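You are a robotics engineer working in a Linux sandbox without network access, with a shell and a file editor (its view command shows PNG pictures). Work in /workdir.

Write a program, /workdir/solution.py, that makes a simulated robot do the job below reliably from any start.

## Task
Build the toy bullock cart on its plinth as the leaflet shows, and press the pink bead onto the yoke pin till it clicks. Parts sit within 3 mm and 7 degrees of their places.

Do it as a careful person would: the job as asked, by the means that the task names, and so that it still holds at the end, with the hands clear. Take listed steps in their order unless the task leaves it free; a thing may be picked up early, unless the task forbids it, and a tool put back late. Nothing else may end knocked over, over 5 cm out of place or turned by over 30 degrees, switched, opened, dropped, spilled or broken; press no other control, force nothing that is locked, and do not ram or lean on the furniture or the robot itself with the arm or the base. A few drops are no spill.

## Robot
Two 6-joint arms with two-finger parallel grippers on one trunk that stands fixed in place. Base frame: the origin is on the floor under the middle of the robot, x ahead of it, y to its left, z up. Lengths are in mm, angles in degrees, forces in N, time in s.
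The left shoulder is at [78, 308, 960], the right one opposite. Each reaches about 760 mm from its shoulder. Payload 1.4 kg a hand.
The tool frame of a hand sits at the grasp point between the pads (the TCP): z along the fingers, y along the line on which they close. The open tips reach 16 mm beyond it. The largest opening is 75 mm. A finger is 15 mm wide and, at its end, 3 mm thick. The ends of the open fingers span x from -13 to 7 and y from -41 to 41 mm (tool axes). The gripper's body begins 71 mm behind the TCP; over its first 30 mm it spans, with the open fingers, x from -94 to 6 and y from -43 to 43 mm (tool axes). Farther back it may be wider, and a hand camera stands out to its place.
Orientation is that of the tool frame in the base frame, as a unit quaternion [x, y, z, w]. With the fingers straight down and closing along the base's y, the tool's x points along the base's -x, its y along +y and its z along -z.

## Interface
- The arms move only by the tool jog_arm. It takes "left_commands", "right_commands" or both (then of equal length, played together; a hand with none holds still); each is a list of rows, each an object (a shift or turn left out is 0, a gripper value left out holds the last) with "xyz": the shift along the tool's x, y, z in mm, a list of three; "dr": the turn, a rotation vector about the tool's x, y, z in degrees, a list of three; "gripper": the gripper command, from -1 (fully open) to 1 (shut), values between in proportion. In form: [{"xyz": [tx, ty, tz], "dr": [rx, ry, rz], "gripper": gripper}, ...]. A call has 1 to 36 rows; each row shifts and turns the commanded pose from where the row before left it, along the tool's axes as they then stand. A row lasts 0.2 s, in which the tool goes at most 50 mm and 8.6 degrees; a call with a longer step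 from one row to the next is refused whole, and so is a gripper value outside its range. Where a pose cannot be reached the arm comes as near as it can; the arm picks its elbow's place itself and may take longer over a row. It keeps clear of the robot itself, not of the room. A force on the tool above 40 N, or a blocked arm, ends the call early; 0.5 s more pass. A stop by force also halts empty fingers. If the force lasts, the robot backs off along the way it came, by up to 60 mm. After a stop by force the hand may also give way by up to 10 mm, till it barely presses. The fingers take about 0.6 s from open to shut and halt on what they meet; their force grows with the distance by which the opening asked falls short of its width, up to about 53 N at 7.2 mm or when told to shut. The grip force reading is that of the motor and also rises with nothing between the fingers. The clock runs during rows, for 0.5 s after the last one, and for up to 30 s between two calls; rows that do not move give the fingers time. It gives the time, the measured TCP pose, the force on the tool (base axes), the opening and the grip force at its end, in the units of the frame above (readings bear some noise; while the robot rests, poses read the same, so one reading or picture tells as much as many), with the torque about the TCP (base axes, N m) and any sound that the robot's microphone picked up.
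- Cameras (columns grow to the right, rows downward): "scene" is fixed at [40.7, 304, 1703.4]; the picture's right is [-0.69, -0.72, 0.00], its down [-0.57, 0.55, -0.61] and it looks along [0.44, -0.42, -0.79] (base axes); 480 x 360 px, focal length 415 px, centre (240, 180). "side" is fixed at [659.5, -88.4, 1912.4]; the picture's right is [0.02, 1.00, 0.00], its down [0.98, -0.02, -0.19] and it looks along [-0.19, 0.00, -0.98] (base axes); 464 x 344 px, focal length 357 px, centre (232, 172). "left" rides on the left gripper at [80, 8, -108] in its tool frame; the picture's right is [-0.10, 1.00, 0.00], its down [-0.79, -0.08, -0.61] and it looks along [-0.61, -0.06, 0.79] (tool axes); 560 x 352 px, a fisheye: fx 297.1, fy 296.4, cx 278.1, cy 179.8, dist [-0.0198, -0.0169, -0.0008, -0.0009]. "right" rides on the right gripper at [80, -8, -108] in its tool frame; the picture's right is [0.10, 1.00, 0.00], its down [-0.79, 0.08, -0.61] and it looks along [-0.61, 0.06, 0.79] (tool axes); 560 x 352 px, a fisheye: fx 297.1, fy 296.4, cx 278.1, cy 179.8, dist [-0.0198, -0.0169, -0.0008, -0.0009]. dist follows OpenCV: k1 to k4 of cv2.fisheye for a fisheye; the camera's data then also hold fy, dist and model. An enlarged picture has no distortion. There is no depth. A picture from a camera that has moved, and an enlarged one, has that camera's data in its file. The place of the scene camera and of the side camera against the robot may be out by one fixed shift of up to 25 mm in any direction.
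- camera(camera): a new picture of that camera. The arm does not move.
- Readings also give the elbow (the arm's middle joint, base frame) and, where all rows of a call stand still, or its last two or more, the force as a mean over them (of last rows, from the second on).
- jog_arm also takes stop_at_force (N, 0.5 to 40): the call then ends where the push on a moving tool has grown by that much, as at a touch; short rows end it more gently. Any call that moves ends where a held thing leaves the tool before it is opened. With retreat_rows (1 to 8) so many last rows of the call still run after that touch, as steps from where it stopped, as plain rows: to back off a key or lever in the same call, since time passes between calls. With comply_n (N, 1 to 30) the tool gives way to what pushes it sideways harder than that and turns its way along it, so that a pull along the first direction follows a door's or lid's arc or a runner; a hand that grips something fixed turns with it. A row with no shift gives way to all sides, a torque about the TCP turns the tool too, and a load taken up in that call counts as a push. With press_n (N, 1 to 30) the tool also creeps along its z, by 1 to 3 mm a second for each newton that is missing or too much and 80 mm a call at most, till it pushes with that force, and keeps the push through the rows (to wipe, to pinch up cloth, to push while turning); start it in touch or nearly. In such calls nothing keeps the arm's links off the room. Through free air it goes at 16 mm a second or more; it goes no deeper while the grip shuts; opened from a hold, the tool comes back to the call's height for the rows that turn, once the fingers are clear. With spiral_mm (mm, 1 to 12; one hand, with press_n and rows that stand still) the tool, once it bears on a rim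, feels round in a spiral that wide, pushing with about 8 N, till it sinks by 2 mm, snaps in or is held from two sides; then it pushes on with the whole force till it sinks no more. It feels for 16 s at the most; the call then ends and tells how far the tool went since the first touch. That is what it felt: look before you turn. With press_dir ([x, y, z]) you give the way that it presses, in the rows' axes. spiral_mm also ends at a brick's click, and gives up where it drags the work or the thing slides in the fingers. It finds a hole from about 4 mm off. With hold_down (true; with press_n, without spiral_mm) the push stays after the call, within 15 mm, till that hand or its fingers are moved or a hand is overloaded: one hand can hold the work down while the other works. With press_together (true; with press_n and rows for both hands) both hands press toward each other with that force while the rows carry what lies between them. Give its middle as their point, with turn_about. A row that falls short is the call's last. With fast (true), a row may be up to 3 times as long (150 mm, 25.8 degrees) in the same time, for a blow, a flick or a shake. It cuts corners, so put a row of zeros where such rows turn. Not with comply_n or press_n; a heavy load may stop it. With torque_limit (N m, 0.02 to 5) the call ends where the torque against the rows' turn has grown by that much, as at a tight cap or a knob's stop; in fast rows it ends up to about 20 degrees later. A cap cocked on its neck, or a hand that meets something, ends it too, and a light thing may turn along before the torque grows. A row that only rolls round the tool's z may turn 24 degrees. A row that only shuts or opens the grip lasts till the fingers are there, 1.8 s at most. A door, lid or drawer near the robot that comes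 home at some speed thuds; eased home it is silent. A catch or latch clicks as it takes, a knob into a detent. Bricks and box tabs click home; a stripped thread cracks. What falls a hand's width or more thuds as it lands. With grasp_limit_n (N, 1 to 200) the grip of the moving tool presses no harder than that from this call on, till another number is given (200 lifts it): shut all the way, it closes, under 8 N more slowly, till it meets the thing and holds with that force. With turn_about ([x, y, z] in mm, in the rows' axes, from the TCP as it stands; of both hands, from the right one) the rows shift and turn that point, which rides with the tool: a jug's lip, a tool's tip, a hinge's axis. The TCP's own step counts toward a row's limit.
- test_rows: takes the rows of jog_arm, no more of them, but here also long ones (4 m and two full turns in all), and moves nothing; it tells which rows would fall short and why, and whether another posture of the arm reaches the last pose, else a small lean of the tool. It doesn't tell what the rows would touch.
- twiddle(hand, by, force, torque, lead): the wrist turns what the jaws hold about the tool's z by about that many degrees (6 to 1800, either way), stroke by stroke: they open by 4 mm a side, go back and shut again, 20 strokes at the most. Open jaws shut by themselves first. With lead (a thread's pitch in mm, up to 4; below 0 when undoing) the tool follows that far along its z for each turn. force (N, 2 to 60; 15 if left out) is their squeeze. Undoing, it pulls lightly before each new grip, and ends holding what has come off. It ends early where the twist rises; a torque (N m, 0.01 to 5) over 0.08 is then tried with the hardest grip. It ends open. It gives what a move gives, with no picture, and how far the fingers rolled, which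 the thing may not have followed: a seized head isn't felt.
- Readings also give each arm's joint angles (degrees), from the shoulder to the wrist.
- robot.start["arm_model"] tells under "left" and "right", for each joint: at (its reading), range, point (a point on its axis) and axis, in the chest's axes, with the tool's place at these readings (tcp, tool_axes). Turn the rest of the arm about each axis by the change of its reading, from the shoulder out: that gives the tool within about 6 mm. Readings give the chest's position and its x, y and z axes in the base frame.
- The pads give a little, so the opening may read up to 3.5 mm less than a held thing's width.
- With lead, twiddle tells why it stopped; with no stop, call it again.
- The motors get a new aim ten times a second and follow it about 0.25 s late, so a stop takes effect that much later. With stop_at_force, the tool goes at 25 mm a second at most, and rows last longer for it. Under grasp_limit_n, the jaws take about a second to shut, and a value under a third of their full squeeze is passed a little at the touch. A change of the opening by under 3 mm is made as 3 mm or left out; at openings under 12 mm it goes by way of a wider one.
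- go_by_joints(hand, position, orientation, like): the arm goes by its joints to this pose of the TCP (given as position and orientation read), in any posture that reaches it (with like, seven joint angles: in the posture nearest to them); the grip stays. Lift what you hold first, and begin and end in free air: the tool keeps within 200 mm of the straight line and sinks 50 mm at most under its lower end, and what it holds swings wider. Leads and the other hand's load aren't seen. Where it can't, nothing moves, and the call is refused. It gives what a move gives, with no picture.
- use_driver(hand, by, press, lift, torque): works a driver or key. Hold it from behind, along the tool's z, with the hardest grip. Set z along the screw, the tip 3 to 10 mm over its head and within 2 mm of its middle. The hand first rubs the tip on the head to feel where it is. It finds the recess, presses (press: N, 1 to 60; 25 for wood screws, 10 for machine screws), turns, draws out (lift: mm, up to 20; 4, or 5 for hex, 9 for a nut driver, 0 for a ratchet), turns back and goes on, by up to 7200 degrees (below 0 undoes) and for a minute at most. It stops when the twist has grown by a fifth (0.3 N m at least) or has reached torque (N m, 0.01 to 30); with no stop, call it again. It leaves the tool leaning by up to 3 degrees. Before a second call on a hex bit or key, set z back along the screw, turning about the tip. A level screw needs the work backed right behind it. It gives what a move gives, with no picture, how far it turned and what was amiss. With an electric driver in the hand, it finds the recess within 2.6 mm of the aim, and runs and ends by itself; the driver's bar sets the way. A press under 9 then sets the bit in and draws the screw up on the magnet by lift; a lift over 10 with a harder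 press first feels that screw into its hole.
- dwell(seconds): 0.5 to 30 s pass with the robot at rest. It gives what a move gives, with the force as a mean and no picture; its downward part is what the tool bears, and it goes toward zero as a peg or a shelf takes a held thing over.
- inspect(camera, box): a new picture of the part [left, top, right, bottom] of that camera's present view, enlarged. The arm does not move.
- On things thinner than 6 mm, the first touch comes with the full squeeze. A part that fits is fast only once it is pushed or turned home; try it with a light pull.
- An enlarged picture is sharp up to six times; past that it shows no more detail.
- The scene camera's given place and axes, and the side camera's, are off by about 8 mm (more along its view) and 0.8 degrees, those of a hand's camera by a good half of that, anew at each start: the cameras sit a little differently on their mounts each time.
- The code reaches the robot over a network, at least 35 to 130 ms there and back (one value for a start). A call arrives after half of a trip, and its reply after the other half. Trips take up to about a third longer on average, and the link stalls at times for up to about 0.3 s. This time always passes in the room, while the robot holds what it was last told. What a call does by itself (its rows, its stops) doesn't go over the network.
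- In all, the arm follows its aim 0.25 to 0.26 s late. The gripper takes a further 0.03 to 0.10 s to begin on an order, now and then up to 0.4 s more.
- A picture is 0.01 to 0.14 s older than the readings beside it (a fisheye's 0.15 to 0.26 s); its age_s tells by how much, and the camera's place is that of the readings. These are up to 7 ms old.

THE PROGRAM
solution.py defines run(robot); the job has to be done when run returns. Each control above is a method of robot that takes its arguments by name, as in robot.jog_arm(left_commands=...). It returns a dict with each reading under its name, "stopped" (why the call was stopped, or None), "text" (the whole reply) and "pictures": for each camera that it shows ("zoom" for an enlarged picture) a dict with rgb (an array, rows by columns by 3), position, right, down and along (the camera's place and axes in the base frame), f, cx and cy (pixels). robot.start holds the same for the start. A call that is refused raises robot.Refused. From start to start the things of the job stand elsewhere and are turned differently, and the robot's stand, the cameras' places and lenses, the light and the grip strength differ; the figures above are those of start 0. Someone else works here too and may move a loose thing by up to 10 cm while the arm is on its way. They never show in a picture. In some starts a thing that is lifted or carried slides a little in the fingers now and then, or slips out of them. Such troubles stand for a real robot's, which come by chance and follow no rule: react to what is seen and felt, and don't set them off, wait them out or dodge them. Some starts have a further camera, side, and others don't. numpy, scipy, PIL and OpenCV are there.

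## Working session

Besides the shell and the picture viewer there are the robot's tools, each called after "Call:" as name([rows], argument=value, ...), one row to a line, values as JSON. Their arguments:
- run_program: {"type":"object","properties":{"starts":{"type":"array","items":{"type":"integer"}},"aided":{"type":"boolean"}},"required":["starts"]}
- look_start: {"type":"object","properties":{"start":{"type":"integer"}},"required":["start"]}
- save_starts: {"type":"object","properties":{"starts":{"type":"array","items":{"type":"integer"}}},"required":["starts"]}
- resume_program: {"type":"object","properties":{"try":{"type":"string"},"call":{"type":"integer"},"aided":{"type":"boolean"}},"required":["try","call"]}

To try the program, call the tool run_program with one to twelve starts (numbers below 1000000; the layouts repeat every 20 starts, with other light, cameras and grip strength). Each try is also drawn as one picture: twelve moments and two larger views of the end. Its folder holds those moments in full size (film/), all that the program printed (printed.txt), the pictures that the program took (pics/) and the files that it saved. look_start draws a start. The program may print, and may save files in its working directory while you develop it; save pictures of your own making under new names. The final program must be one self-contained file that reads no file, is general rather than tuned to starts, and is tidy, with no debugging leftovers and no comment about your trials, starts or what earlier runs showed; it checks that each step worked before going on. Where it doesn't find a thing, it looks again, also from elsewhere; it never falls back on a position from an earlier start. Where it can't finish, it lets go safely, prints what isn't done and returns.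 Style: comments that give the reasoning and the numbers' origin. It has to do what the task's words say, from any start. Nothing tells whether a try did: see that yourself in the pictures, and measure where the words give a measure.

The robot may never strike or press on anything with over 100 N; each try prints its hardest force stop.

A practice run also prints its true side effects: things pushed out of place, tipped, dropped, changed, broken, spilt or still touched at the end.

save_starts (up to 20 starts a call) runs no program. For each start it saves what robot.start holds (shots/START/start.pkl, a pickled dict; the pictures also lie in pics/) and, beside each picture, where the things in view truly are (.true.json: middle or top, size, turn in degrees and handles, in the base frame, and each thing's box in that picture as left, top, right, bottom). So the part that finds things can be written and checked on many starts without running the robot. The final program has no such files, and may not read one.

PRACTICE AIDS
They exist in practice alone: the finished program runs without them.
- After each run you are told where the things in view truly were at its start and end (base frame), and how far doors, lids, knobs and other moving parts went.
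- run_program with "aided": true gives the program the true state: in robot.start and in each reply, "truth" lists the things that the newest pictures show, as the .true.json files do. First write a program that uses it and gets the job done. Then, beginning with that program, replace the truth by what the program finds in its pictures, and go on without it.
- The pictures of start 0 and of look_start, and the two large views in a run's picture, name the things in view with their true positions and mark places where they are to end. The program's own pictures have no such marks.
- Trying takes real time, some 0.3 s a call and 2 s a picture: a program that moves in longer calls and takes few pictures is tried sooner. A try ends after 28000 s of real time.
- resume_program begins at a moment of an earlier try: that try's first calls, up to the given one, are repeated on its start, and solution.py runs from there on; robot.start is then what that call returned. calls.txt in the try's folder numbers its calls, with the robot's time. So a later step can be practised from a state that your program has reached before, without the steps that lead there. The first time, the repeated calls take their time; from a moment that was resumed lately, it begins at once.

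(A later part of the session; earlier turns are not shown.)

View /workdir/v/t.png

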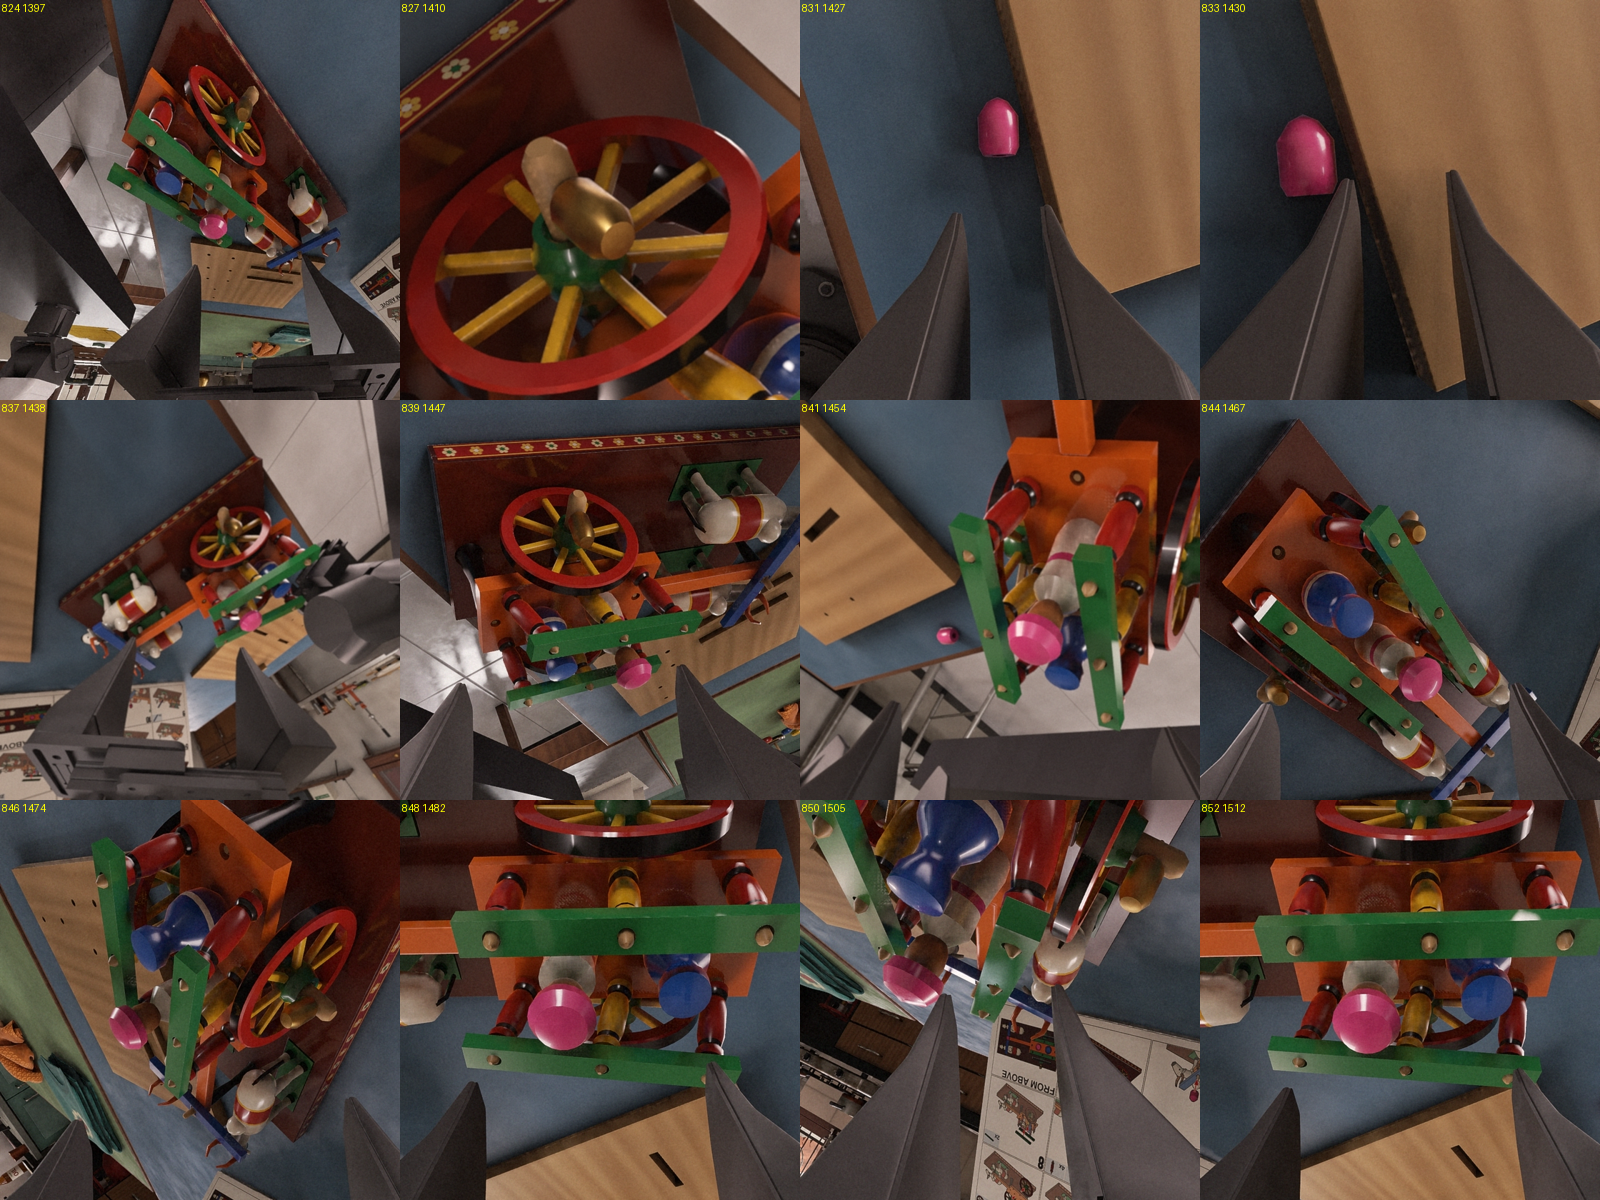

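```bash
cd /workdir && cat src/g_plan.py
```

```text
# ---------------------------------------------------------------- planning grasps and ways

class Grasps:
    """All ways to hold a kind of part: tool poses in its frame (grasps, symmetric copies), widths and costs."""

    SPOTS = (3, 0), (8, 0), (11.5, 0), (13.5, 0), (12, 3.5), (12, 7)       # on the pad, from the TCP: toward the tip, toward the back

    def __init__(self, kind, pinches):
        points, found = kind.shape.points, []
        for point, closing, cost in pinches:
            for side in (1, -1)[:1 if kind.round else 2]:
                across = along(side * np.array(closing), point) @ turn(X, 90 * DEG)
                x, y, z = carry(inverse(across), points).T
                spans = abs(y[np.hypot(x, z) < (7 if cost >= BY_EDGES else 4)])
                by_ends = kind.round and abs(closing[2]) > 0.94
                width = 2 * spans[by_ends | (spans < max(15, spans.min() + 3))].max()
                near = points[abs(y) > width / 2 - 0.5]
                angles = range(0, 360, 360 if abs(closing[2]) == 1 and by_ends else 12)      # else the copies go all round
                # A finger widens toward its back. To keep that off a wall, the part can be taken with the pad's back edge.
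                for angle, (depth, back) in itertools.product(angles, self.SPOTS[:None if by_ends else 4]):
                    tool = across @ turn(Y, angle * DEG) @ shift(back, 0, -depth)
                    if self.clears_palm(carry(inverse(tool), points[::5])) and self.fits(carry(inverse(tool), near), width):
                        found.append((tool, width, cost + 0.8 * (depth / 11.5) ** 6 + back / 4, depth, cost >= BY_EDGES))
        tools, self.widths, self.costs, self.depths, self.by_edges = map(np.array, zip(*found))
        self.tools = kind.copies @ tools[:, None]

    def only(self, these):
        return types.SimpleNamespace(**{name: values[these] for name, values in vars(self).items()})

    @staticmethod
    def clears_palm(points):
        """The block between the fingers begins 61 mm behind the TCP."""
        x, y, z = points.T
        return np.all(z > np.where((abs(x + 44) < 60) & (abs(y) < 55), -50, -62))

    @staticmethod
    def fits(points, width):
        """Whether fingers that close to that width meet the part nowhere but at the pinch."""
        x, y, z = points.T
        back, front, inner, outer = finger_spans(z)
        gap = abs(y) - width / 2
        return not np.any((z < 17.5) & (x > back - 1.5) & (x < front + 1.5) & (gap > inner + 0.7) & (gap < outer + 8))


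def cover_hand():
    """Balls (x, y, z, radius, finger) that cover the hand, with margins that grow away from the fingertips."""
    balls, z = [], 14.0
    while z > -70:
        back, front, _, outer = finger_spans(z)
        radius = max(2, 0.5 * outer)
        balls += [(x, side * (outer - radius), z, radius + 0.5 + 0.05 * (16 - z), side) for side in (1, -1)
                  for x in np.linspace(back + radius, front - radius, int((front - back) / radius / 1.9) + 1)]
        z -= 1.7 * radius
    balls += [(x, y, -83, 19, 0) for x in (-84, -57, -30, -3) for y in (-39, -13, 13, 39)]
    balls += [(x, y, -74, 18, 0) for x in (-71, -53, -35, -17) for y in (-27, -9, 9, 27)]      # the block between the fingers
    balls += [(-44, 0, z, 38, 0) for z in (-110, -135)] + [(-44, 0, -166, 54, 0)]
    balls += [(x, 0, -119, 17, 0) for x in (10, 32, 54)] + [(x, y, -114, 21, 0) for x in (72, 84) for y in (-6, 6)]
    return np.array(balls)


HAND_BALLS = cover_hand()
OUTERMOST = np.array([(x, y, -83, 19) for x in (-84, -3) for y in (-39, 39)] + [(-44, 0, -166, 54), (80, 0, -114, 21), (0, 0, 0, 25)])
LIMB_RADIUS = 55
BACK_OFF = 45       # how far from a grasp the open hand waits


def hand_balls(tools, openings):
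    return carry(tools, HAND_BALLS[:, :3] + np.asarray(openings)[..., None, None] / 2 * HAND_BALLS[:, 4:] * Y)


def forearm_balls(side, joints):
    elbow, wrist = (pose[:, None, :3, 3] for pose in link_poses(side, joints)[1:3])
    return wrist + np.linspace(0, 1, 6)[:, None] * (elbow - wrist)


def arm_balls(side, joints, openings):
    """Centres and radii of the balls of the hand and the forearm, in each of these postures."""
    return (np.hstack([hand_balls(link_poses(side, joints)[-1], openings), forearm_balls(side, joints)]),
            np.r_[HAND_BALLS[:, 3], np.full(6, LIMB_RADIUS)])


def body_gaps(centres, radii):
    """How far each set of balls stays from the robot's stand, chest and shoulders, taken 7 mm beyond where
    the robot holds a hand back by itself (found with test_rows)."""
    x, y, z = np.moveaxis(centres, -1, 0)
    stand = np.hypot(np.maximum(x - 170, 0), np.maximum(z - 868, 0)) + np.minimum(np.maximum(x - 170, z - 868), 0)
    chest = np.maximum(np.minimum(x - 140, np.hypot(x - 60, abs(y) - 300) - 108), z - 1005)
    shoulder = np.sqrt((x - 75) ** 2 + (abs(y) - 305) ** 2 + (z - 975) ** 2) - LIMB_RADIUS
    return (np.minimum(np.minimum(stand, chest), shoulder) - radii).min(-1)


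class Room:
    """Tells how far an arm stays from the things on the table, from the table and from the robot's chest."""

    FAR = 30

    def __init__(self, world, without=None):
        things = [thing for thing in world.scenery if isinstance(thing, Thing) and thing is not without]
        self.world, self.without = world, without
        points = np.vstack([np.eye(3)] + [carry(thing.pose(), thing.shape.points) for thing in things])
        normals = np.vstack([-np.eye(3)] + [thing.shape.normals @ thing.pose()[:3, :3].T for thing in things])
        # The larger a ball, the thinner the cloud of points that will do for it.
        shares = [np.unique(points // size @ (1, 1e4, 1e8), return_index=True)[1] for size in (1, 3, 8)]
        self.trees, self.normals = [cKDTree(points[share], balanced_tree=False) for share in shares], normals[shares[0]]

    def within(self, points):
        """Whether points near a surface lie under it."""
        nearest = self.trees[0].query(points, 3)[1]
        return np.all(dot(points[:, None] - self.trees[0].data[nearest], self.normals[nearest]) < 0, 1)

    def gaps(self, centres, radii, far=FAR, chest=True):
        heights = centres[..., 2] - self.world.ground(centres, (self.without, self.world.bed))
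        gaps, classes = (heights - radii).min(1, initial=far), np.digitize(radii, (8, 25))
        if chest:       # with a margin for the hand's error
            gaps = np.minimum(gaps, body_gaps(centres, radii) - 10)
        for size in np.unique(classes)[::-1]:
            these, clear = classes == size, gaps > -5
            points = centres[clear][:, these]
            distances = self.trees[size].query(points, distance_upper_bound=radii[these].max() + far)[0]
            near = (distances < 4) & (size == 0)        # a fingertip's ball is small enough to vanish in a batten
            distances[near] *= 1 - 2 * self.within(points[near])
            gaps[clear] = np.minimum(gaps[clear], (distances - radii[these]).min(1))
        return gaps

    def arm_gaps(self, hand, joints, openings):
        return self.gaps(*arm_balls(hand.side, joints, openings))

    def crowding(self, tools, openings, lift, graze=1.5, exact=True):
        """The cost of tight room for the hand at each of these poses: the open hand comes or goes along its z, the part
        along the lift. The arm is soft, so it may graze things by a little. If not exact, only the ground counts."""
        centres, radii = hand_balls(tools, openings), HAND_BALLS[:, 3]
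        back, costs = -BACK_OFF * tools[:, None, :3, 2], np.zeros(len(tools))
        for move, weight, few in ((0 * back, 4, 1), (0.3 * back, 1, 3), (back, 1, 5), (0 * back + lift, 1, 3))[:4 if exact else 1]:
            keep, these = np.isfinite(costs), (radii > 10) | (np.arange(len(radii)) % few == 0)
            moved = centres[keep][:, these] + move[keep]
            gaps = self.gaps(moved, radii[these], 8, False) if exact else (
                moved[..., 2] - self.world.ground(moved) - radii[these]).min(1, initial=8)
            costs[keep] += np.where(gaps > -graze, weight * (np.exp(-gaps / 3) - np.exp(-8 / 3)), np.inf)
        return costs

    def costs(self, hands, tools, openings, station, **options):
        """The cost, by hand and pose, of taking or leaving a part with the tool at these poses."""
        costs = np.array([awkwardness(hand, tools, station.lift(), station.upright) for hand in hands])
        for hand, own in zip(hands, costs):
            these = np.flatnonzero(np.isfinite(own))
            balls = np.hstack([forearm_balls(hand.side, hand.joints_for(tools[these] @ shift(-back * Z))) for back in (0, BACK_OFF)])
            gaps = self.gaps(balls[:, :9], np.full(9, LIMB_RADIUS), 25)
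            own[these] += np.where(gaps > 3, 10 * (1 - gaps / 25) ** 2, np.inf)
        these = np.isfinite(costs).any(0)
        costs[:, these] += self.crowding(shift(station.drop * Z) @ tools[these], openings[these], station.lift(), **options)
        return costs


def awkwardness(hand, tools, lift, upright):
    """The cost of the tool's lean, and of the arm's postures as it comes to each of these poses and leaves it.
    Beyond 55 degrees of lean, one finger lies over the part, and the arm's sag makes it drag there."""
    lifts, costs = np.broadcast_to(lift, tools.shape[:-2] + (3,)), hand.strain(hand.joints_for(tools))
    these = np.isfinite(costs) & (tools[..., 2, 2] < 0.1)
    tools, costs[~these] = tools[these], np.inf
    stops = np.array([tools, tools @ shift(-BACK_OFF * Z), shift(lifts[these]) @ tools])
    gaps = body_gaps(carry(hand.true_pose(stops, -1), OUTERMOST[:, :3]), OUTERMOST[:, 3]).min(0)       # the robot goes by its readings
    lean = angle_between(tools[:, :3, 2], -Z) / DEG
    costs[these] = (np.maximum(costs[these], hand.strain(hand.joints_for(stops[1:])).max(0))
                    + np.where(gaps > 0, 8 * np.maximum(1 - gaps / 32, 0) ** 2, np.inf)
                    + upright * (lean / 45) ** 2 + (np.maximum(lean - 55, 0) / 6) ** 2)
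    return costs


def outside_cart(points):
    """How far points (in the plinth's frame) lie outside the plinth and the lanes along which the wheels come."""
    flat = points[..., :2]
    return np.minimum((abs(flat) - PLINTH_HALF).max(-1), (abs(flat - (BED_X, 0)) - (22, 105)).max(-1))


class Station:
    """A pose in which a part rests: on the ground (no base), or fitted to a base along its own z, that deep.
    The tips are the points of the part that go in first; unless given, the end of a peg. Once in, it may have to
    follow the lane of another station. Upright tells how much it matters that the tool is, drop how far the part may
    be left to slide by itself."""

    def __init__(self, base, local, depth=0.0, tips=None, play=0.4, lane=None, upright=1, drop=0.0):
        self.base, self.local, self.depth, self.play, self.lane, self.upright = base, local, depth, play, lane, upright
        self.tips, self.drop = np.array([-depth * Z] if tips is None else tips, float), drop

    def pose(self):
        return self.local if self.base is None else self.base.pose() @ self.local

    def way_out(self):
        return Z if self.base is None else self.pose()[:3, 2]

    def mouths(self):
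        """Where the tips are as they first touch."""
        return carry(self.pose(), self.tips + self.depth * Z)

    def lift(self):
        return (self.depth + 22) * self.way_out()

    def copy_for(self, part):
        """The symmetric copy of this pose that the part is nearest to."""
        poses = inverse(self.pose() @ part.kind.copies) @ part.pose()
        return part.kind.copies[np.argmax(np.trace(poses, axis1=1, axis2=2))]

    def misfit(self, part):
        """The part's pose relative to its place."""
        return inverse(self.pose()) @ part.pose() @ inverse(self.copy_for(part))

    def miss(self, part):
        """Where its tips are, from their places and along the station's axes."""
        return carry(self.misfit(part), self.tips) - self.tips

    def aside(self, part):
        return np.linalg.norm(self.miss(part)[:, :2], axis=1).max()

    def tilt(self, part):
        misfit = self.misfit(part)
        return angle_between(misfit[:3, 2], Z) if part.kind.round else np.linalg.norm(rotvec(misfit))

    def holds(self, part):
        """Whether the part sits here, with some margin to the 3 mm and 7 degrees that are allowed."""
        if part.name == 'bead':     # loose, it sits only 2 mm higher
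            return not part.must_click
        upright = self.tilt(part) < max(6 * DEG, 2.2 / part.shape.reach)       # a linchpin's tilt shows only to 2 degrees
        return upright and abs(self.miss(part)[:, 2]).max() < 1.9 + self.play and self.aside(part) < 2.2 + self.play

    def engages(self, part):
        """Whether the part has at least begun to go in."""
        heights = self.miss(part)[:, 2]
        return np.all((heights > -4) & (heights < self.depth - 3)) and self.aside(part) < 2.6 + self.play and self.tilt(part) < 14 * DEG

    def local_for(self, part, height):
        """The pose on the base in which the part is in here, that high and turned about its axis as it is."""
        misfit = self.misfit(part)
        return self.local @ shift(height * Z) @ turn(Z, np.arctan2(misfit[1, 0], misfit[0, 0])) @ self.copy_for(part)

    def assume(self, part, height, doubt):
        """Takes the part to be in here, that high give or take the doubt."""
        local, axis = self.local_for(part, height), abs(self.local[:3, 2])
        tilt = min(2.5, 150 * self.play / part.shape.reach)
        part.put(self.base, local, tilt + axis * (4 if part.kind.round else 0.5), self.play + axis * (doubt - self.play))


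class Route:
    """The cheapest way to bring a part to one of its goals, if need be by putting it down and taking it anew."""

    REGRASP = 7

    def __init__(self, world, hands, part, goals, spare, makeshift=False, graze=1.5):
        self.world, self.hands, self.part, self.goals = world, hands, part, goals
        self.spare, self.makeshift, self.graze = spare, makeshift, graze
        self.room, self.pivot = Room(world, part), None       # the point of the tool about which a part pinched aslant rolls
        if makeshift not in part.kind.grasps:
            part.kind.grasps[makeshift] = Grasps(part.kind, part.kind.makeshifts if makeshift else part.kind.pinches)
        self.fair_cost = self.REGRASP + 2       # below this, no way by another place is sought
        if goals is None:       # anywhere out of the way
            spots, self.fair_cost = self.spots(part.kind.steady_turns), 30
            self.goals = goals = [spots[int(step * len(spots))] for step in steps(min(len(spots), 24), 1)]
            if not goals:
                raise Trouble(f'there is no room to put the {part.name} down')
        self.grasps, self.stations, self.exact = part.kind.grasps[makeshift], list(goals), set(range(len(goals)))

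    def tables(self):
        return [self.table(goal, True).min(-1) for goal in self.goals]

    def opening(self, width, station=None):
        """Fingers that leave a fitted part open less than those that come for a loose one."""
        return np.clip(width + (5 if station in self.goals and station.depth else self.spare), 13, OPEN)

    def table(self, station, exact):
        """Costs by hand, grasp and symmetric copy."""
        tools, shape = (station.pose() @ self.grasps.tools).reshape(-1, 4, 4), self.grasps.tools.shape[:2]
        openings = self.opening(np.repeat(self.grasps.widths, shape[1]), station)
        costs = self.room.costs(self.hands, tools, openings, station, exact=exact, graze=self.graze)
        return costs.reshape(2, *shape) + self.grasps.costs[:, None] / 2

    def spots(self, turns):
        """Free, level places within easy reach, with the part turned in these ways; and the free holes made for it."""
        world, shape, cell = self.world, self.part.shape, 5
        if self.part.large:
            return [Station(None, pose) for pose in world.plinth_stops]
        grid = np.stack(np.meshgrid(np.arange(150, 800, cell), np.arange(-750, 750, cell), 0.0, indexing='ij'), -1)[:, :, 0]
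        grid[..., 2] = levels = world.ground(grid)
        clear = world.on_table(grid, (22, 45)) & (levels == cv2.erode(levels, None))
        for pose in world.plinth.pose(), world.plinth_place:
            clear &= outside_cart(carry(inverse(pose), grid)) > 8

        def cells(points):
            return tuple(np.moveaxis(np.clip(np.round((points - grid[0, 0])[..., :2] / cell), 0, np.array(levels.shape) - 1), -1, 0).astype(int))

        points = self.room.trees[1].data
        clear[cells(points[points[:, 2] > levels[cells(points)] + 3])] = False
        room = cell * cv2.distanceTransform(np.uint8(clear), cv2.DIST_L2, 5)
        places, turns = grid[::2, ::2][room[::2, ::2] > 8], turns @ shift(-shape.middle)
        handy = abs(np.hypot(places[:, 0] - 60, abs(places[:, 1]) - 300) - 420)
        places, handy = places[handy < 200], handy[handy < 200]
        outlines = carry(turns, shape.points[(steps(40, 1) * len(shape.points)).astype(int)])
        free = np.array([room[cells(places[:, None] + outline)].min(1) for outline in outlines])
        worth = np.where(free.max(0) > 8, np.minimum(free, 50).mean(0) - 0.2 * handy, -np.inf)
        stations = [Station(tray, pose, -shape.points[:, 2].min()) for tray, pose in self.part.homes
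                    if self.part not in world.racked
                    and self.room.trees[0].query(carry(tray.pose() @ pose, 20 * Z))[0] > 14]
        for side in (1, 1, 1, -1, -1, -1, -1, 0, 0):        # some for each hand, some between them
            here = np.where(side * places[:, 1] > 0 if side else abs(places[:, 1]) < 220, worth, -np.inf)
            if here.max(initial=-np.inf) > -np.inf:
                best = here.argmax()
                worth[np.linalg.norm(places - places[best], axis=1) < 70] = -np.inf
                stations += [Station(None, pose) for pose in world.settle(shape, shift(places[best]) @ turns[free[:, best] > 8])]
        return stations

    def best(self, first_costs):
        """The number of the best next station and the whole cost, given what it costs to get to each station."""
        totals = first_costs(True)
        if totals[:len(self.goals)].min() < self.fair_cost:
            return totals[:len(self.goals)].argmin(), totals[:len(self.goals)].min()
        if len(self.stations) == len(self.goals):
            self.stations += self.spots(self.part.kind.steady_turns)
            self.tables += [self.table(station, False).min(-1) for station in self.stations[len(self.goals):]]
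        while True:
            tables = np.array(self.tables)
            to_go = np.where(np.arange(len(tables)) < len(self.goals), 0, np.inf)
            for _ in range(3):
                holding = (tables + to_go[:, None, None]).min(0)
                to_go = np.minimum(to_go, (tables + holding).min((1, 2)) + self.REGRASP)
            totals = first_costs(False) + to_go
            chain = [totals.argmin()]
            while chain[-1] >= len(self.goals) and len(chain) < 4:
                chain.append(np.argmin((tables[chain[-1]] + tables).min((1, 2)) + to_go + np.isin(range(len(tables)), chain) * 99))
            if self.exact.issuperset(chain) or totals.min() == np.inf:
                return chain[0], totals.min()
            for number in set(chain) - self.exact:
                self.tables[number] = self.table(self.stations[number], True).min(-1)
                self.exact.add(number)

    def pick(self, station):
        """How tight the room is, the hand, the grasp's width and its tool pose (in the part's frame) to take the part.
        A grasp that has been used before has evidently not done the job, so others are preferred."""
        table = np.where(self.part.kind.alike, self.table(station, True), np.inf)
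        usable = np.isfinite(table).any((0, 2))
        if not usable.any():
            return None
        if self.makeshift:      # the part is only put down again, so the other grasps don't matter
            table, self.grasps = table[:, usable], self.grasps.only(usable)
        for hand, grasp in self.part.grips:
            changes = inverse(grasp) @ self.grasps.tools
            distances = np.linalg.norm(changes[..., :3, 3], axis=-1) / 12 + np.linalg.norm(changes[..., :3, :3] - np.eye(3), axis=(2, 3))
            table[self.hands.index(hand)] += 3 * np.exp(-distances.min(1, keepdims=True) / 0.6)
        number, cost = self.best(lambda _: (table.min(-1) + np.array(self.tables)).min((1, 2)))
        if cost == np.inf:
            return None
        hand, grasp, copy = np.unravel_index(np.argmin(table + self.tables[number][..., None]), table.shape)
        self.cost, self.next = cost, self.stations[number]  # DEV
        self.pivot = self.grasps.depths[grasp] * Z if self.grasps.by_edges[grasp] else None
        width, tool = self.grasps.widths[grasp], self.grasps.tools[grasp, copy]
        tightness = self.room.crowding(station.pose() @ tool[None], self.opening(width[None], station), station.lift(), self.graze)[0]
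        return tightness, self.hands[hand], width, tool

    def put(self, hand):
        """The next station for the part as it really sits in the hand, and the symmetric copy to go for."""
        tools, known, self.room = self.part.kind.copies @ inverse(self.part.local), {}, Room(self.world, self.part)

        def costs(number):
            station, exact = self.stations[number], number in self.exact
            if (number, exact) not in known:
                openings = np.full(len(tools), self.opening(hand.width + 1, station))
                known[number, exact] = self.room.costs([hand], station.pose() @ tools, openings, station, graze=4, exact=exact)[0]
            return known[number, exact]

        number, cost = self.best(lambda _: np.array([costs(number).min() for number in range(len(self.stations))]))
        if cost < np.inf:
            return self.stations[number], self.part.kind.copies[costs(number).argmin()]
        # It is held so awkwardly that it can only be let go just above a free place, however it may then fall.
        for station in self.spots(turn(Z, np.arange(-60, 61, 30) * DEG) @ frame(self.part.pose()[:3, :3])):
            for height in (0, 6, 14) * (not station.depth):
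                tool = shift(height * Z) @ station.pose() @ inverse(self.part.local)
                if self.room.costs([hand], tool[None], np.array([hand.width + 8]), station, graze=4)[0, 0] < np.inf:
                    return Station(None, shift(height * Z) @ station.pose()), np.eye(4)
        raise Trouble(f'there is no place for the {self.part.name} as it is held')
```

```bash
cd /workdir && sed -n '/def look/,$p' src/h_move.py; cat src/e_world.py
```

```text
    def look(self, camera, points, *focus):
        return self.read(camera.zoom(points), *focus)

    def read(self, picture, *focus):
        """Corrects the belief by a picture. If a thing in focus doesn't fit, the picture is read again, allowing for
        a small and then a large jolt. A part near it that fits badly is then set loose, too: knocked askew, it would drag
        its base along. The picture then tells each thing's support."""
        world, camera = self.world, picture.camera
        things = [thing for thing in world.scenery if isinstance(thing, Thing) and (not focus or thing.large or any(
            np.linalg.norm(thing.middle() - other.middle()) < other.shape.reach + 60 for other in focus))]
        things += [finger for hand in self.hands for finger in hand.fingers if camera.hand is not None]
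        before, best, strays = world.remember(), -np.inf, []
        for jolt in (0, 1, 3):
            for hand in self.hands:     # the joints have some play even at rest
                hand.wander(0.7 + 12 * jolt ** 2 * (hand is camera.hand or hand.held in focus))
            for thing in strays:
                thing.jolt(jolt if thing in focus else 3)
            edges = world.track(picture, things)
            support = {e.thing: e.support for e in edges}
            worth = sum(support.get(thing, world.FAIR) for thing in focus) - 0.03 * jolt
            if worth > best:
                best, picture.support, after = worth, support, world.remember()
                picture.edges, picture.jolt = edges, jolt  # DEV
            world.restore(before)
            strays += [thing for thing in dict.fromkeys([*focus, *world.parts]) if thing not in strays
                       and support.get(thing, 1) < thing.good - 0.05 * (jolt > 0)]
            if all(picture.support.get(thing, 1) >= thing.good - 0.07 * (jolt > 0) for thing in focus):
                break
        world.restore(after)
        for thing, support in picture.support.items():
            self.unseen[thing] = (self.unseen[thing] + 1) * (support < 0.33)
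        return picture

    def allowed(self, thing):
        """Where a thing can be: the trays stand to either side, the leaflet behind."""
        low, high = {'left tray': ((280, 50), (800, 570)), 'right tray': ((280, -600), (800, -80)), 'plinth': ((230, -350), (800, 300)),
                     'leaflet': ((680, -500), (1100, 500))}.get(thing.name, ((200, -750), (850, 750)))

        def allowed(points):
            fine = np.all((points[..., :2] > low) & (points[..., :2] < high), -1)
            if not thing.large:
                fine = fine & self.world.on_table(points, (8, 40))
            for place in self.not_at[thing.name]:
                fine = fine & (np.linalg.norm((points - place)[..., :2], axis=-1) > 18)
            return fine
        return allowed

    def seek_in(self, pictures, things):
        """Enters those things that these pictures show. Many a shadow looks a little like a tiny part, so faint
        matches of such parts are only returned, as hunches."""
        world, hunches = self.world, []
        all_odds = [Odds(picture, world.scenery) for picture in pictures]
        for thing in things:
            if thing not in world.scenery and world.find(thing, all_odds, self.allowed(thing)):
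                # Of a tray, a look from afar is enough.
                thing.checked = thing.large and thing is not world.plinth
                if thing.large:
                    for picture in pictures:
                        world.track(picture, [other for other in world.scenery if other.rides_on(thing)])
                elif thing.shape.reach < 20 and thing.merit < 0.48:
                    hunches.append((thing.merit, thing, thing.pose()))
                    world.lose(thing)
        return hunches

    @staticmethod
    def patch(x, y, half_x, half_y):
        return np.array([(x + a, y + b, z) for a in (-half_x, half_x) for b in (-half_y, half_y) for z in (TABLE_TOP, TABLE_TOP + 60)])

    def search(self, things):
        """Seeks whichever of these things have no known place: with the fixed cameras, then from above with a hand.
        What shows plainly nowhere is put where it looked most likely."""
        world, hunches = self.world, []

        def missing():
            return [thing for thing in things if thing not in world.scenery]

        for camera in self.cameras:
            if missing():
                for hand in self.hands:
                    self.park(hand)
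                pictures = [self.look(camera, self.patch(520, y, 260, 250)) for y in (-400, -30, 340)]
                wide = camera.zoom(self.patch(620, 0, 400, 700) + 250 * np.outer(np.arange(8) == 7, Z))
                if world.table not in world.scenery:
                    world.see_table(pictures + [wide])
                    self.seek_in(pictures, [world.left_tray, world.right_tray, world.plinth])
                    self.seek_in([wide], [world.leaflet])
                if camera.name == 'scene':      # the things found so far have corrected the camera's place
                    world.see_table(pictures + [wide])
                hunches += self.seek_in(pictures, things)
        edge = world.table.pose()[0, 3] + world.table.shape.points[:, 0].min()
        places = [np.array([edge + x, y, TABLE_TOP + 20]) for x in (110, 330) for y in (-480, -240, 0, 240, 480)]
        while missing() and places:
            # The search spreads from where the thing was last seen or, at first, from the side where such parts are kept.
            first = missing()[0]
            hint = first.middle() if first.local[:3, 3].any() else (500, 350 if first.name in ('linchpin', 'bead') else -450, TABLE_TOP)
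            points = self.patch(*places.pop(np.argmin(np.linalg.norm(np.subtract(places, hint), axis=1)))[:2], 140, 150)
            camera = self.view([], points, (300, 360), 70, [])
            if camera is not None:
                hunches += self.seek_in([self.look(camera, points)], things)
        for _, thing, pose in sorted(hunches, key=lambda hunch: -hunch[0]):
            if thing not in world.scenery:
                world.place(thing, None, pose, 10, 10)
        return not missing()

    def refind(self, thing, picture, radius):
        """Finds a thing anew near its believed place, however it may lie there."""
        world, place, before = self.world, thing.middle(), self.world.remember()
        end_for_end = shift(thing.shape.middle) @ turn(X, np.pi) @ shift(-thing.shape.middle)
        believed = [(None, thing.pose())] + [(None, thing.pose() @ end_for_end)] * thing.kind.round
        world.hide(thing)
        found = world.find(thing, [Odds(picture, world.scenery)],
                           lambda points: np.linalg.norm((points - place)[..., :2], axis=-1) < radius, believed)
        if not found:
            world.restore(before)
        thing.checked = found
        return found

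    def spot(self, camera, thing, points):
        """Whether a thing shows about where it is believed to be; in doubt it is sought anew around there."""
        picture = self.look(camera, points, thing)
        thing.support = picture.support.get(thing, 0)
        return (thing.support >= thing.good and self.world.overhang(thing) < 4) or self.refind(thing, picture, 20 + thing.shape.reach / 2)

    def inspect_closely(self, thing):
        """Whether the thing is near its believed place. One clear view is enough, or two poor ones that agree;
        a wider picture only tells where to look next."""
        sights, places, reach = [], [], thing.shape.reach
        thing.jolt(1 if thing.large else 4)
        for _ in range(4):
            points = around(thing.middle(), reach + 40)
            camera = self.view([thing], points, reach + np.array([170, 240, 320]), 70 if thing.parent is None else 50, sights)
            if camera is None:
                break
            if self.spot(camera, thing, points) if thing.large else self.refind(thing, self.look(camera, points), 45):
                if any(np.linalg.norm(thing.middle() - place) < 5 for place in places) and thing.support > thing.good - 0.12:
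                    return True
                if thing.support > thing.good - 0.03 and (reach > 20 or thing.merit > 0.26):
                    return True
                places.append(thing.middle())
            elif not (self.refind(thing, self.look(camera, around(thing.middle(), reach + 120)), 150)
                      or places or (thing.parent is not None and len(sights) < 2)):
                break
        return False

    def locate(self, thing):
        """Makes sure, from near by, where and how a thing lies."""
        if isinstance(thing.parent, Thing):
            self.locate(thing.parent)
        for _ in range(5):
            if thing in self.world.scenery and thing.checked:
                return
            if not self.search([thing]):
                break
            thing.checked = self.inspect_closely(thing)
            if not thing.checked:
                self.not_at[thing.name].append(thing.middle())
                self.world.lose(thing)
        self.not_at[thing.name] = []
        if not (thing in self.world.scenery and thing.checked):
            raise Trouble(f'the {thing.name} is nowhere to be seen')


# ---------------------------------------------------------------- the things of the job

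class Kind:
    """A shape with the ways in which it comes to rest, each as its own direction that then points up (it may be put
    down in the first few, the steady ones), its number of equal positions about z, and where it can be pinched.
    The makeshift pinches are good only for bringing it to a better place. A wheel fits in any position,
    but is alike to the fingers only from spoke to spoke."""

    ROUND = 24

    def __init__(self, shape, rests, steady=1, folds=1, pinches=(), yaws=np.arange(0, 360, 15), flips=(0,), makeshifts=(),
                 spokes=ROUND):
        self.shape, self.pinches, self.makeshifts, self.grasps, self.round = shape, pinches, makeshifts, {}, folds == self.ROUND
        self.copies = np.vstack([turn(Z, np.arange(folds) * 2 * np.pi / folds) @ turn(X, flip * DEG) for flip in flips])
        self.alike = np.arange(len(self.copies)) % (self.ROUND // spokes) == 0
        rests = [inverse(along(up)) if abs(unit(up)[2]) < 1 else turn(X, np.arccos(up[2])) for up in rests]
        turns = [turn(Z, DEG * yaws[:1 if self.round and abs(rest[2, 2]) > 0.999 else None]) @ rest for rest in rests]
        self.turns, self.steady_turns = np.vstack(turns), np.vstack([some[::2] for some in turns[:steady]])


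def lying(degrees):
    """The upward direction of a turned part that lies with its top end raised by that angle."""
    return np.cos(degrees * DEG), 0, np.sin(degrees * DEG)


def pinches_round(axis, point, across, cost=0.0):
    """Pinches (point, line of closing, cost) all round a turned stretch."""
    return [(point, turn(axis, angle * DEG)[:3, :3] @ across, cost) for angle in range(0, 180, 15)]


BY_EDGES = 5     # the cost of such a pinch


def bar_pinches(places, height):
    """A bar is best held by two faces; if the arm can't reach so, two opposite edges will do."""
    return [((x, 0, height / 2), (0, np.cos(angle * DEG), np.sin(angle * DEG)), cost + BY_EDGES * (angle % 90 > 0)) for x, cost in places
            for angle in (0, 90, 12, -12, 22, -22, 32, -32)]


def make_kinds():
    askew, bar, endless, neck = np.arange(-18, 19, 6), [Z, Y, -Y], Kind.ROUND, unit((24.7, 0, 5.1))

    def turned(shape, rests, steady, *heights):
        """A part that lies close by a tray's side can only be taken aslant or, if it is short, by its ends."""
        aslant = [((0, 0, heights[0][0]), (0, np.cos(angle * DEG), side * np.sin(angle * DEG)), BY_EDGES)
                  for side in (1, -1) for angle in (22, 45, 68)]
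        by_ends = [(shape.middle * Z, (0, np.sin(angle * DEG), side * np.cos(angle * DEG)), BY_EDGES + angle / 20)
                   for side in (1, -1) for angle, longest in ((0, 60), (18, 30)) if np.ptp(shape.points[:, 2]) < longest]
        return Kind(shape, rests, steady, endless, [((0, 0, z), Y, cost) for z, cost in heights], makeshifts=aslant + by_ends)

    # Of a bullock that lies far off, the arm may reach only the upper edge of the base, and that only aslant.
    by_base = [((-2, 5.5 * side, 3.3), (0, side * np.sin(angle * DEG), np.cos(angle * DEG)), BY_EDGES + angle / 5)
               for side in (1, -1) for angle in (25, 38, 48, 56)]
    return {
        'leaflet': Kind(leaflet_shape(), [Z], yaws=askew),
        'left tray': Kind(left_tray_shape(), [Z], yaws=askew),
        'right tray': Kind(right_tray_shape(), [Z], yaws=askew),
        'plinth': Kind(plinth_shape(), [Z], 1, 1, pinches_round(Z, (BED_X + PEG_X, 0, 61), Y), np.arange(0, 360, 10)),
        'bullock': Kind(bullock_shape(), [Z, Y, -Y, (-0.79, 0, 0.62)], 3, 1,
                        [pinch for x in (-24, -12, -3, 8) for pinch in pinches_round(X, (x, 0, BACK), Y, -min(x + 12, 0) / 8)]
                        + pinches_round(neck, (37, 0, 52.9), Y, 4)[::2] + [((x, y, 3.3), Z, 4) for x in (-2, 30) for y in (-6, 6)]
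                        + [((x, y, 17), X if y else Y, 4) for x in (19.9, -24) for y in (-7, 0, 7)], makeshifts=by_base),
        'bed': Kind(bed_shape(), [(-0.09, 0, 1), Z, -Z], 1, 1, [((x, 0, DECK / 2), Y, 0) for x in (-20, 20)]
                    + [pinch for y in (-46, 46) for pinch in pinches_round(Y, (0, y, AXLE_Z), X, 3)]),
        # A wheel is held by the faces of its rim; one that lies flat, by a spoke.
        'wheel': Kind(wheel_shape(), [lying(80), lying(-80), X], 2, endless,
                      [(carry(turn(Z, angle * DEG), 37 * X), Z, 0) for angle in (0, 15, 30)]
                      + [(radius * X, Y, 4) for radius in (19, 22, 25)], flips=(0, 180), spokes=8),
        'linchpin': turned(linchpin_shape(), [lying(0), Z, -Z, lying(22)], 1, (9, 0)),
        'driver': turned(driver_shape(), [lying(0), Z, -Z], 1, (57.5, 0.3), (31, 0), (9, 0.5)),
        'churn': turned(churn_shape(), [lying(-8), Z, -Z, lying(28)], 1, (42.5, 0), (14.5, 0.3)),
        'red stake': turned(stake_shape('red'), [lying(0), Z], 1, (34, 0), (22, 0.2)),
        'yellow stake': turned(stake_shape('yellow'), [lying(0), Z], 1, (34, 0), (22, 0.2)),
        'rail': Kind(rail_shape(), bar, 3, 2, bar_pinches([(0, 0), (10, 0.3), (30, 1)], 8)),
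        # Near the yoke's ends the fingers would wedge between a bullock's hump and horns.
        'yoke': Kind(yoke_shape(), bar, 3, 2, bar_pinches([(0, 0), (7, 0), (14, 0)], 6.7), makeshifts=bar_pinches([(42, 1)], 6.7)),
        'bead': turned(bead_shape(), [lying(0), Z, lying(78), -Z, lying(-38)], 3, (9.5, 0)),
    }


class Thing(Node):
    def __init__(self, world, name):
        self.kind = world.kinds[name]
        super().__init__(world, name, self.kind.shape)
        self.homes = []         # (tray, pose on it): where such a part is kept
        self.seats = []         # (base, pose on it): where it belongs
        self.checked = True     # false while its pose is only a guess from afar
        self.support = 0.0      # the share of its edges that showed when it was last found
        self.merit = 0.0        # how well colours and edges matched then: about 1 for a plain match, under 0.4 for a chance one
        self.large = self.shape.reach > 140         # plinth, trays and leaflet, which can only stand flat on the table
        self.good = world.GOOD - 0.08 * (name in ('bullock', 'plinth', 'bed'))      # many of their edges are faint
        self.grips = []         # (hand, grasp): how it has been taken so far
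        self.misses = collections.Counter()     # how often each manner of grasp has failed since it was last held
        self.stuck = False      # whether it has failed to come out of its tray
        self.must_click = name == 'bead'        # till the click has been heard

    def jolt(self, size):
        """Allows for a push: what lies loose slides and turns; what is held or fitted may tilt, too."""
        if self.parent is None:
            level = 0.03 if self.large else 0.4
            self.loosen(size * np.array([level, level, 1]) * 150 / (60 + self.shape.reach), size * np.array([2.5, 2.5, level]))
        else:
            self.loosen(2.5 * size, 1.2 * size)


class World(Belief):
    """All things on the table, and how they are found in pictures."""

    def __init__(self):
        super().__init__()
        self.kinds, self.hands = make_kinds(), []
        self.table = Node(self, 'table')
        self.leaflet, self.left_tray, self.right_tray, self.plinth = (
            Thing(self, name) for name in ('leaflet', 'left tray', 'right tray', 'plinth'))

        left, right, across = self.left_tray, self.right_tray, turn(Z, -90 * DEG)
        self.parts = []
        for name, tray, pose in (
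                [('bed', left, shift(BED_AT) @ across)]
                + [('wheel', left, shift(place) @ along(X)) for place in WHEELS_AT]
                + [('red stake' if 0 < k < 5 else 'yellow stake', right, shift(place)) for k, place in enumerate(STAKES_AT)]
                + [('rail', right, shift(place) @ across) for place in RAILS_AT] + [('yoke', right, shift(YOKE_AT) @ across)]):
            self.parts.append(Thing(self, name))
            self.parts[-1].homes = [(tray, pose)]
            self.parts[-1].put(tray, pose, 1.5, np.array([1.2, 1.2, 0.4]))
        self.bed, self.racked = self.parts[0], list(self.parts)
        self.plinth_place, self.plinth_stops = np.eye(4), []        # where it is to stand, and where it may on the way
        for name, tray, holes in (('bullock', None, []), ('bullock', None, []), ('driver', right, RIGHT_HOLES),
                                  ('churn', right, RIGHT_HOLES), ('bead', None, []), ('linchpin', left, LEFT_HOLES),
                                  ('linchpin', left, LEFT_HOLES)):
            self.parts.append(Thing(self, name))
            self.parts[-1].homes = [(tray, shift(*hole, 0)) for hole in holes]

    def named(self, name):
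        return [part for part in self.parts if part.name == name]

    def doubt_all(self):
        """A failure may come from a wrong belief, so the next pictures get more weight against all that could mislead."""
        for hand in self.hands:
            self.spread[hand.slots, hand.slots] += np.diag(np.r_[hand.LASTING / 2, hand.WANDERING / 2] ** 2)
        for thing in self.leaflet, self.left_tray, self.right_tray, self.plinth:
            thing.jolt(1.5)

    def hide(self, thing):
        self.scenery = [other for other in self.scenery if not other.rides_on(thing)]

    def lose(self, thing):
        """A thing that isn't where it was believed to be has no place till it is found again."""
        self.hide(thing)
        thing.hand_over(None)
        thing.checked = False

    def ground(self, points, without=()):
        """The height of what lies under the points: table, tray, plinth or bed."""
        height = np.full(points.shape[:-1], float(TABLE_TOP))
        for slab, half, top in ((self.left_tray, TRAY_HALF, 0), (self.right_tray, TRAY_HALF, 0), (self.plinth, PLINTH_HALF, SLAB),
                                (self.bed, DECK_HALF, DECK)):
            if slab in self.scenery and slab not in without and (slab is not self.bed or slab.parent is not None):
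                height[np.all(abs(carry(inverse(slab.pose()), points)[..., :2]) < half, -1)] = slab.pose()[2, 3] + top
        return height

    def settle(self, shape, poses):
        """The poses, raised or lowered till the shape just touches the ground."""
        points = carry(poses, shape.extremes)
        ground = TABLE_TOP if shape.reach > 140 else self.ground(points)
        return shift((ground - points[..., 2]).max(-1)[..., None] * Z) @ poses

    def overhang(self, thing):
        """How far a loose thing's middle lies beyond all that it could rest on. From one side, a turned part looks
        much the same whether it leans toward the camera or away; only a pose that it can keep is likely."""
        points = carry(thing.pose(), thing.shape.points)
        heights = np.maximum(points[:, 2] - self.ground(points), 0)
        feet = points[heights < heights.min() + 1.5 + 0.15 * thing.shape.reach] - thing.middle()
        return max(0, -(feet[:, :2] @ unit(SPREAD_OUT[::9, :2]).T).max(0).min()) * (thing.parent is None)

    def on_table(self, points, margins):
        """Whether the points lie over the table, at least that far from its near edge and from its sides."""
        low, high = self.table.shape.points.min(0)[:2] + margins, self.table.shape.points.max(0)[:2] - margins
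        points = carry(inverse(self.table.pose()), points)[..., :2]
        return np.all((points > low) & (points < high), -1)

    def see_table(self, pictures):
        """Takes the rectangle round all large blue patches before the robot for the table; its near edge sets the direction."""
        points = []
        for picture in pictures:
            hue = opponent(picture.reduced(2).rgb)[..., 1:]
            blue = cv2.morphologyEx(np.uint8(np.all((hue < (-0.05, -0.07)) & (hue > -0.5), -1)), cv2.MORPH_OPEN, np.ones((5, 5)))
            _, labels, sizes, _ = cv2.connectedComponentsWithStats(blue)
            for label in np.flatnonzero(sizes[1:, 4] > 0.02 * blue.size):
                patch = picture.level_points(2 * np.argwhere(labels == label + 1)[:, ::-1] + 0.5, TABLE_TOP)
                if np.mean(np.all(abs(patch[:, :2] - (600, 0)) < (250, 500), 1)) > 0.1:
                    points.append(patch)
        points = np.vstack(points)
        points = points[(abs(points[:, 0] - 550) < 350) & (abs(points[:, 1]) < 900)]
        poses = shift(0, -50, TABLE_TOP) @ turn(Z, np.arange(-10, 10, 0.5) * DEG)
        points = carry(inverse(poses), points[ConvexHull(points[:, :2]).vertices])
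        best = np.argmax(points[..., 0].min(1))
        (near, right, _), left = points[best].min(0), points[best, :, 1].max()
        self.table.shape = Shape([box('table', (near, near + 900), (right, left), (-1, 0))], 50, 100)
        self.place(self.table, None, poses[best], 0, 0)

    def place(self, thing, parent, local, degrees, mm):
        """Enters a thing as found there, with the parts that are racked on it or fitted to it."""
        thing.put(parent, local, degrees, mm)
        self.hide(thing)
        self.scenery += [thing] + [part for part in self.parts if part is not thing and part.rides_on(thing)]

    def try_out(self, thing, odds, parent, local):
        """Enters a thing at a guessed pose and fits it to the picture. Returns the share of its edges found."""
        picture = odds.picture
        if parent is not None:
            self.place(thing, parent, local, 2, np.array([0.5, 0.5, 0.3]))
        elif thing.large:
            self.place(thing, None, local, np.array([0.1, 0.1, 8]), np.array([40, 40, 0.1]))
        else:
            # Near the edge of a tray it may well lean on that edge.
            uneven = np.ptp(self.ground(thing.shape.reach * SPREAD_OUT + carry(local, thing.shape.middle))) > 0
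            self.place(thing, None, local, np.array([14, 14, 20] if uneven else [4, 4, 20]), np.array([25, 25, 5 if uneven else 1.2]))
        group = [other for other in self.scenery if other.rides_on(thing)]
        pixels = thing.shape.reach * picture.focal / picture.project(thing.middle())[1]
        moved = np.zeros(len(self.spread))
        for size in [size for size in (4, 2) if pixels > 25 * size]:
            moved = self.fit(picture.reduced(size), group, self.spread, moved, [(4, 3, 2.5, 2), (2.5, 2, 1.5)], 150)[0]
        _, self.spread, edges = self.fit(picture, group, self.spread, moved, [(3, 2.5, 2), (2, 1.5, 1.2)], 250)
        return sum(e.support * e.worth.sum() for e in edges) / (sum(e.worth.sum() for e in edges) + 2)

    def find(self, thing, all_odds, allowed, believed=()):
        """Seeks a thing in these pictures, at the allowed points, and enters it if it is there."""
        shape, guesses = thing.shape, []

        def rest(poses):
            """A turned part that stands upright on a tray has its peg in a hole or over the edge."""
            poses = self.settle(shape, poses)
            if thing.kind.round:
                ground = self.ground(poses[..., :3, 3])
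                poses[..., 2, 3] = np.where((poses[..., 2, 2] > 0.999) & (ground > TABLE_TOP), ground, poses[..., 2, 3])
            return poses

        for odds in all_odds:
            for seed in odds.seeds(shape, allowed, 2 if thing.large else 5):
                guesses += [(score, odds, None, pose) for score, pose in odds.best_poses(shape, thing.kind.turns, seed, rest, 3)]
            for base, local in [*thing.homes, *thing.seats, *believed]:
                pose = local if base is None else base.pose() @ local
                if (base is None or base in self.scenery) and allowed(carry(pose, shape.middle)):
                    guesses.append((1.2 * odds.score(shape, pose[None], 1)[0], odds, base, local))
        before, best, area = self.remember(), (0, None), np.median([shape.face(way)[2] for way in (50, 100, 150)])
        for score, odds, parent, local in sorted(guesses, key=lambda guess: -guess[0])[:5 if thing.large else 15]:
            if 0.55 * score / area > best[0]:      # else it could hardly win
                thing.support = support = self.try_out(thing, odds, parent, local)
                thing.merit = merit = odds.score(shape, thing.pose()[None], 0.5)[0] / area * support ** 3
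                DEBUG.append((thing.name, score, support, 100 * merit, thing.middle()))
                if support > self.FAIR + 0.05 and merit > 0.12 and self.on_table(thing.middle(), (-5, 20)):
                    # Of two poses that fit alike, the one in a rack or seat is the likelier.
                    merit *= max(0.4, 1 - self.overhang(thing) / 8) if parent is None else 1.3
                    if merit > best[0]:
                        best = merit, self.remember()
                self.restore(before)
        if best[0] > 0:
            self.restore(best[1])
            for odds in all_odds:
                odds.add([other for other in self.scenery if other.rides_on(thing)])
        return best[0] > 0


DEBUG = []
```

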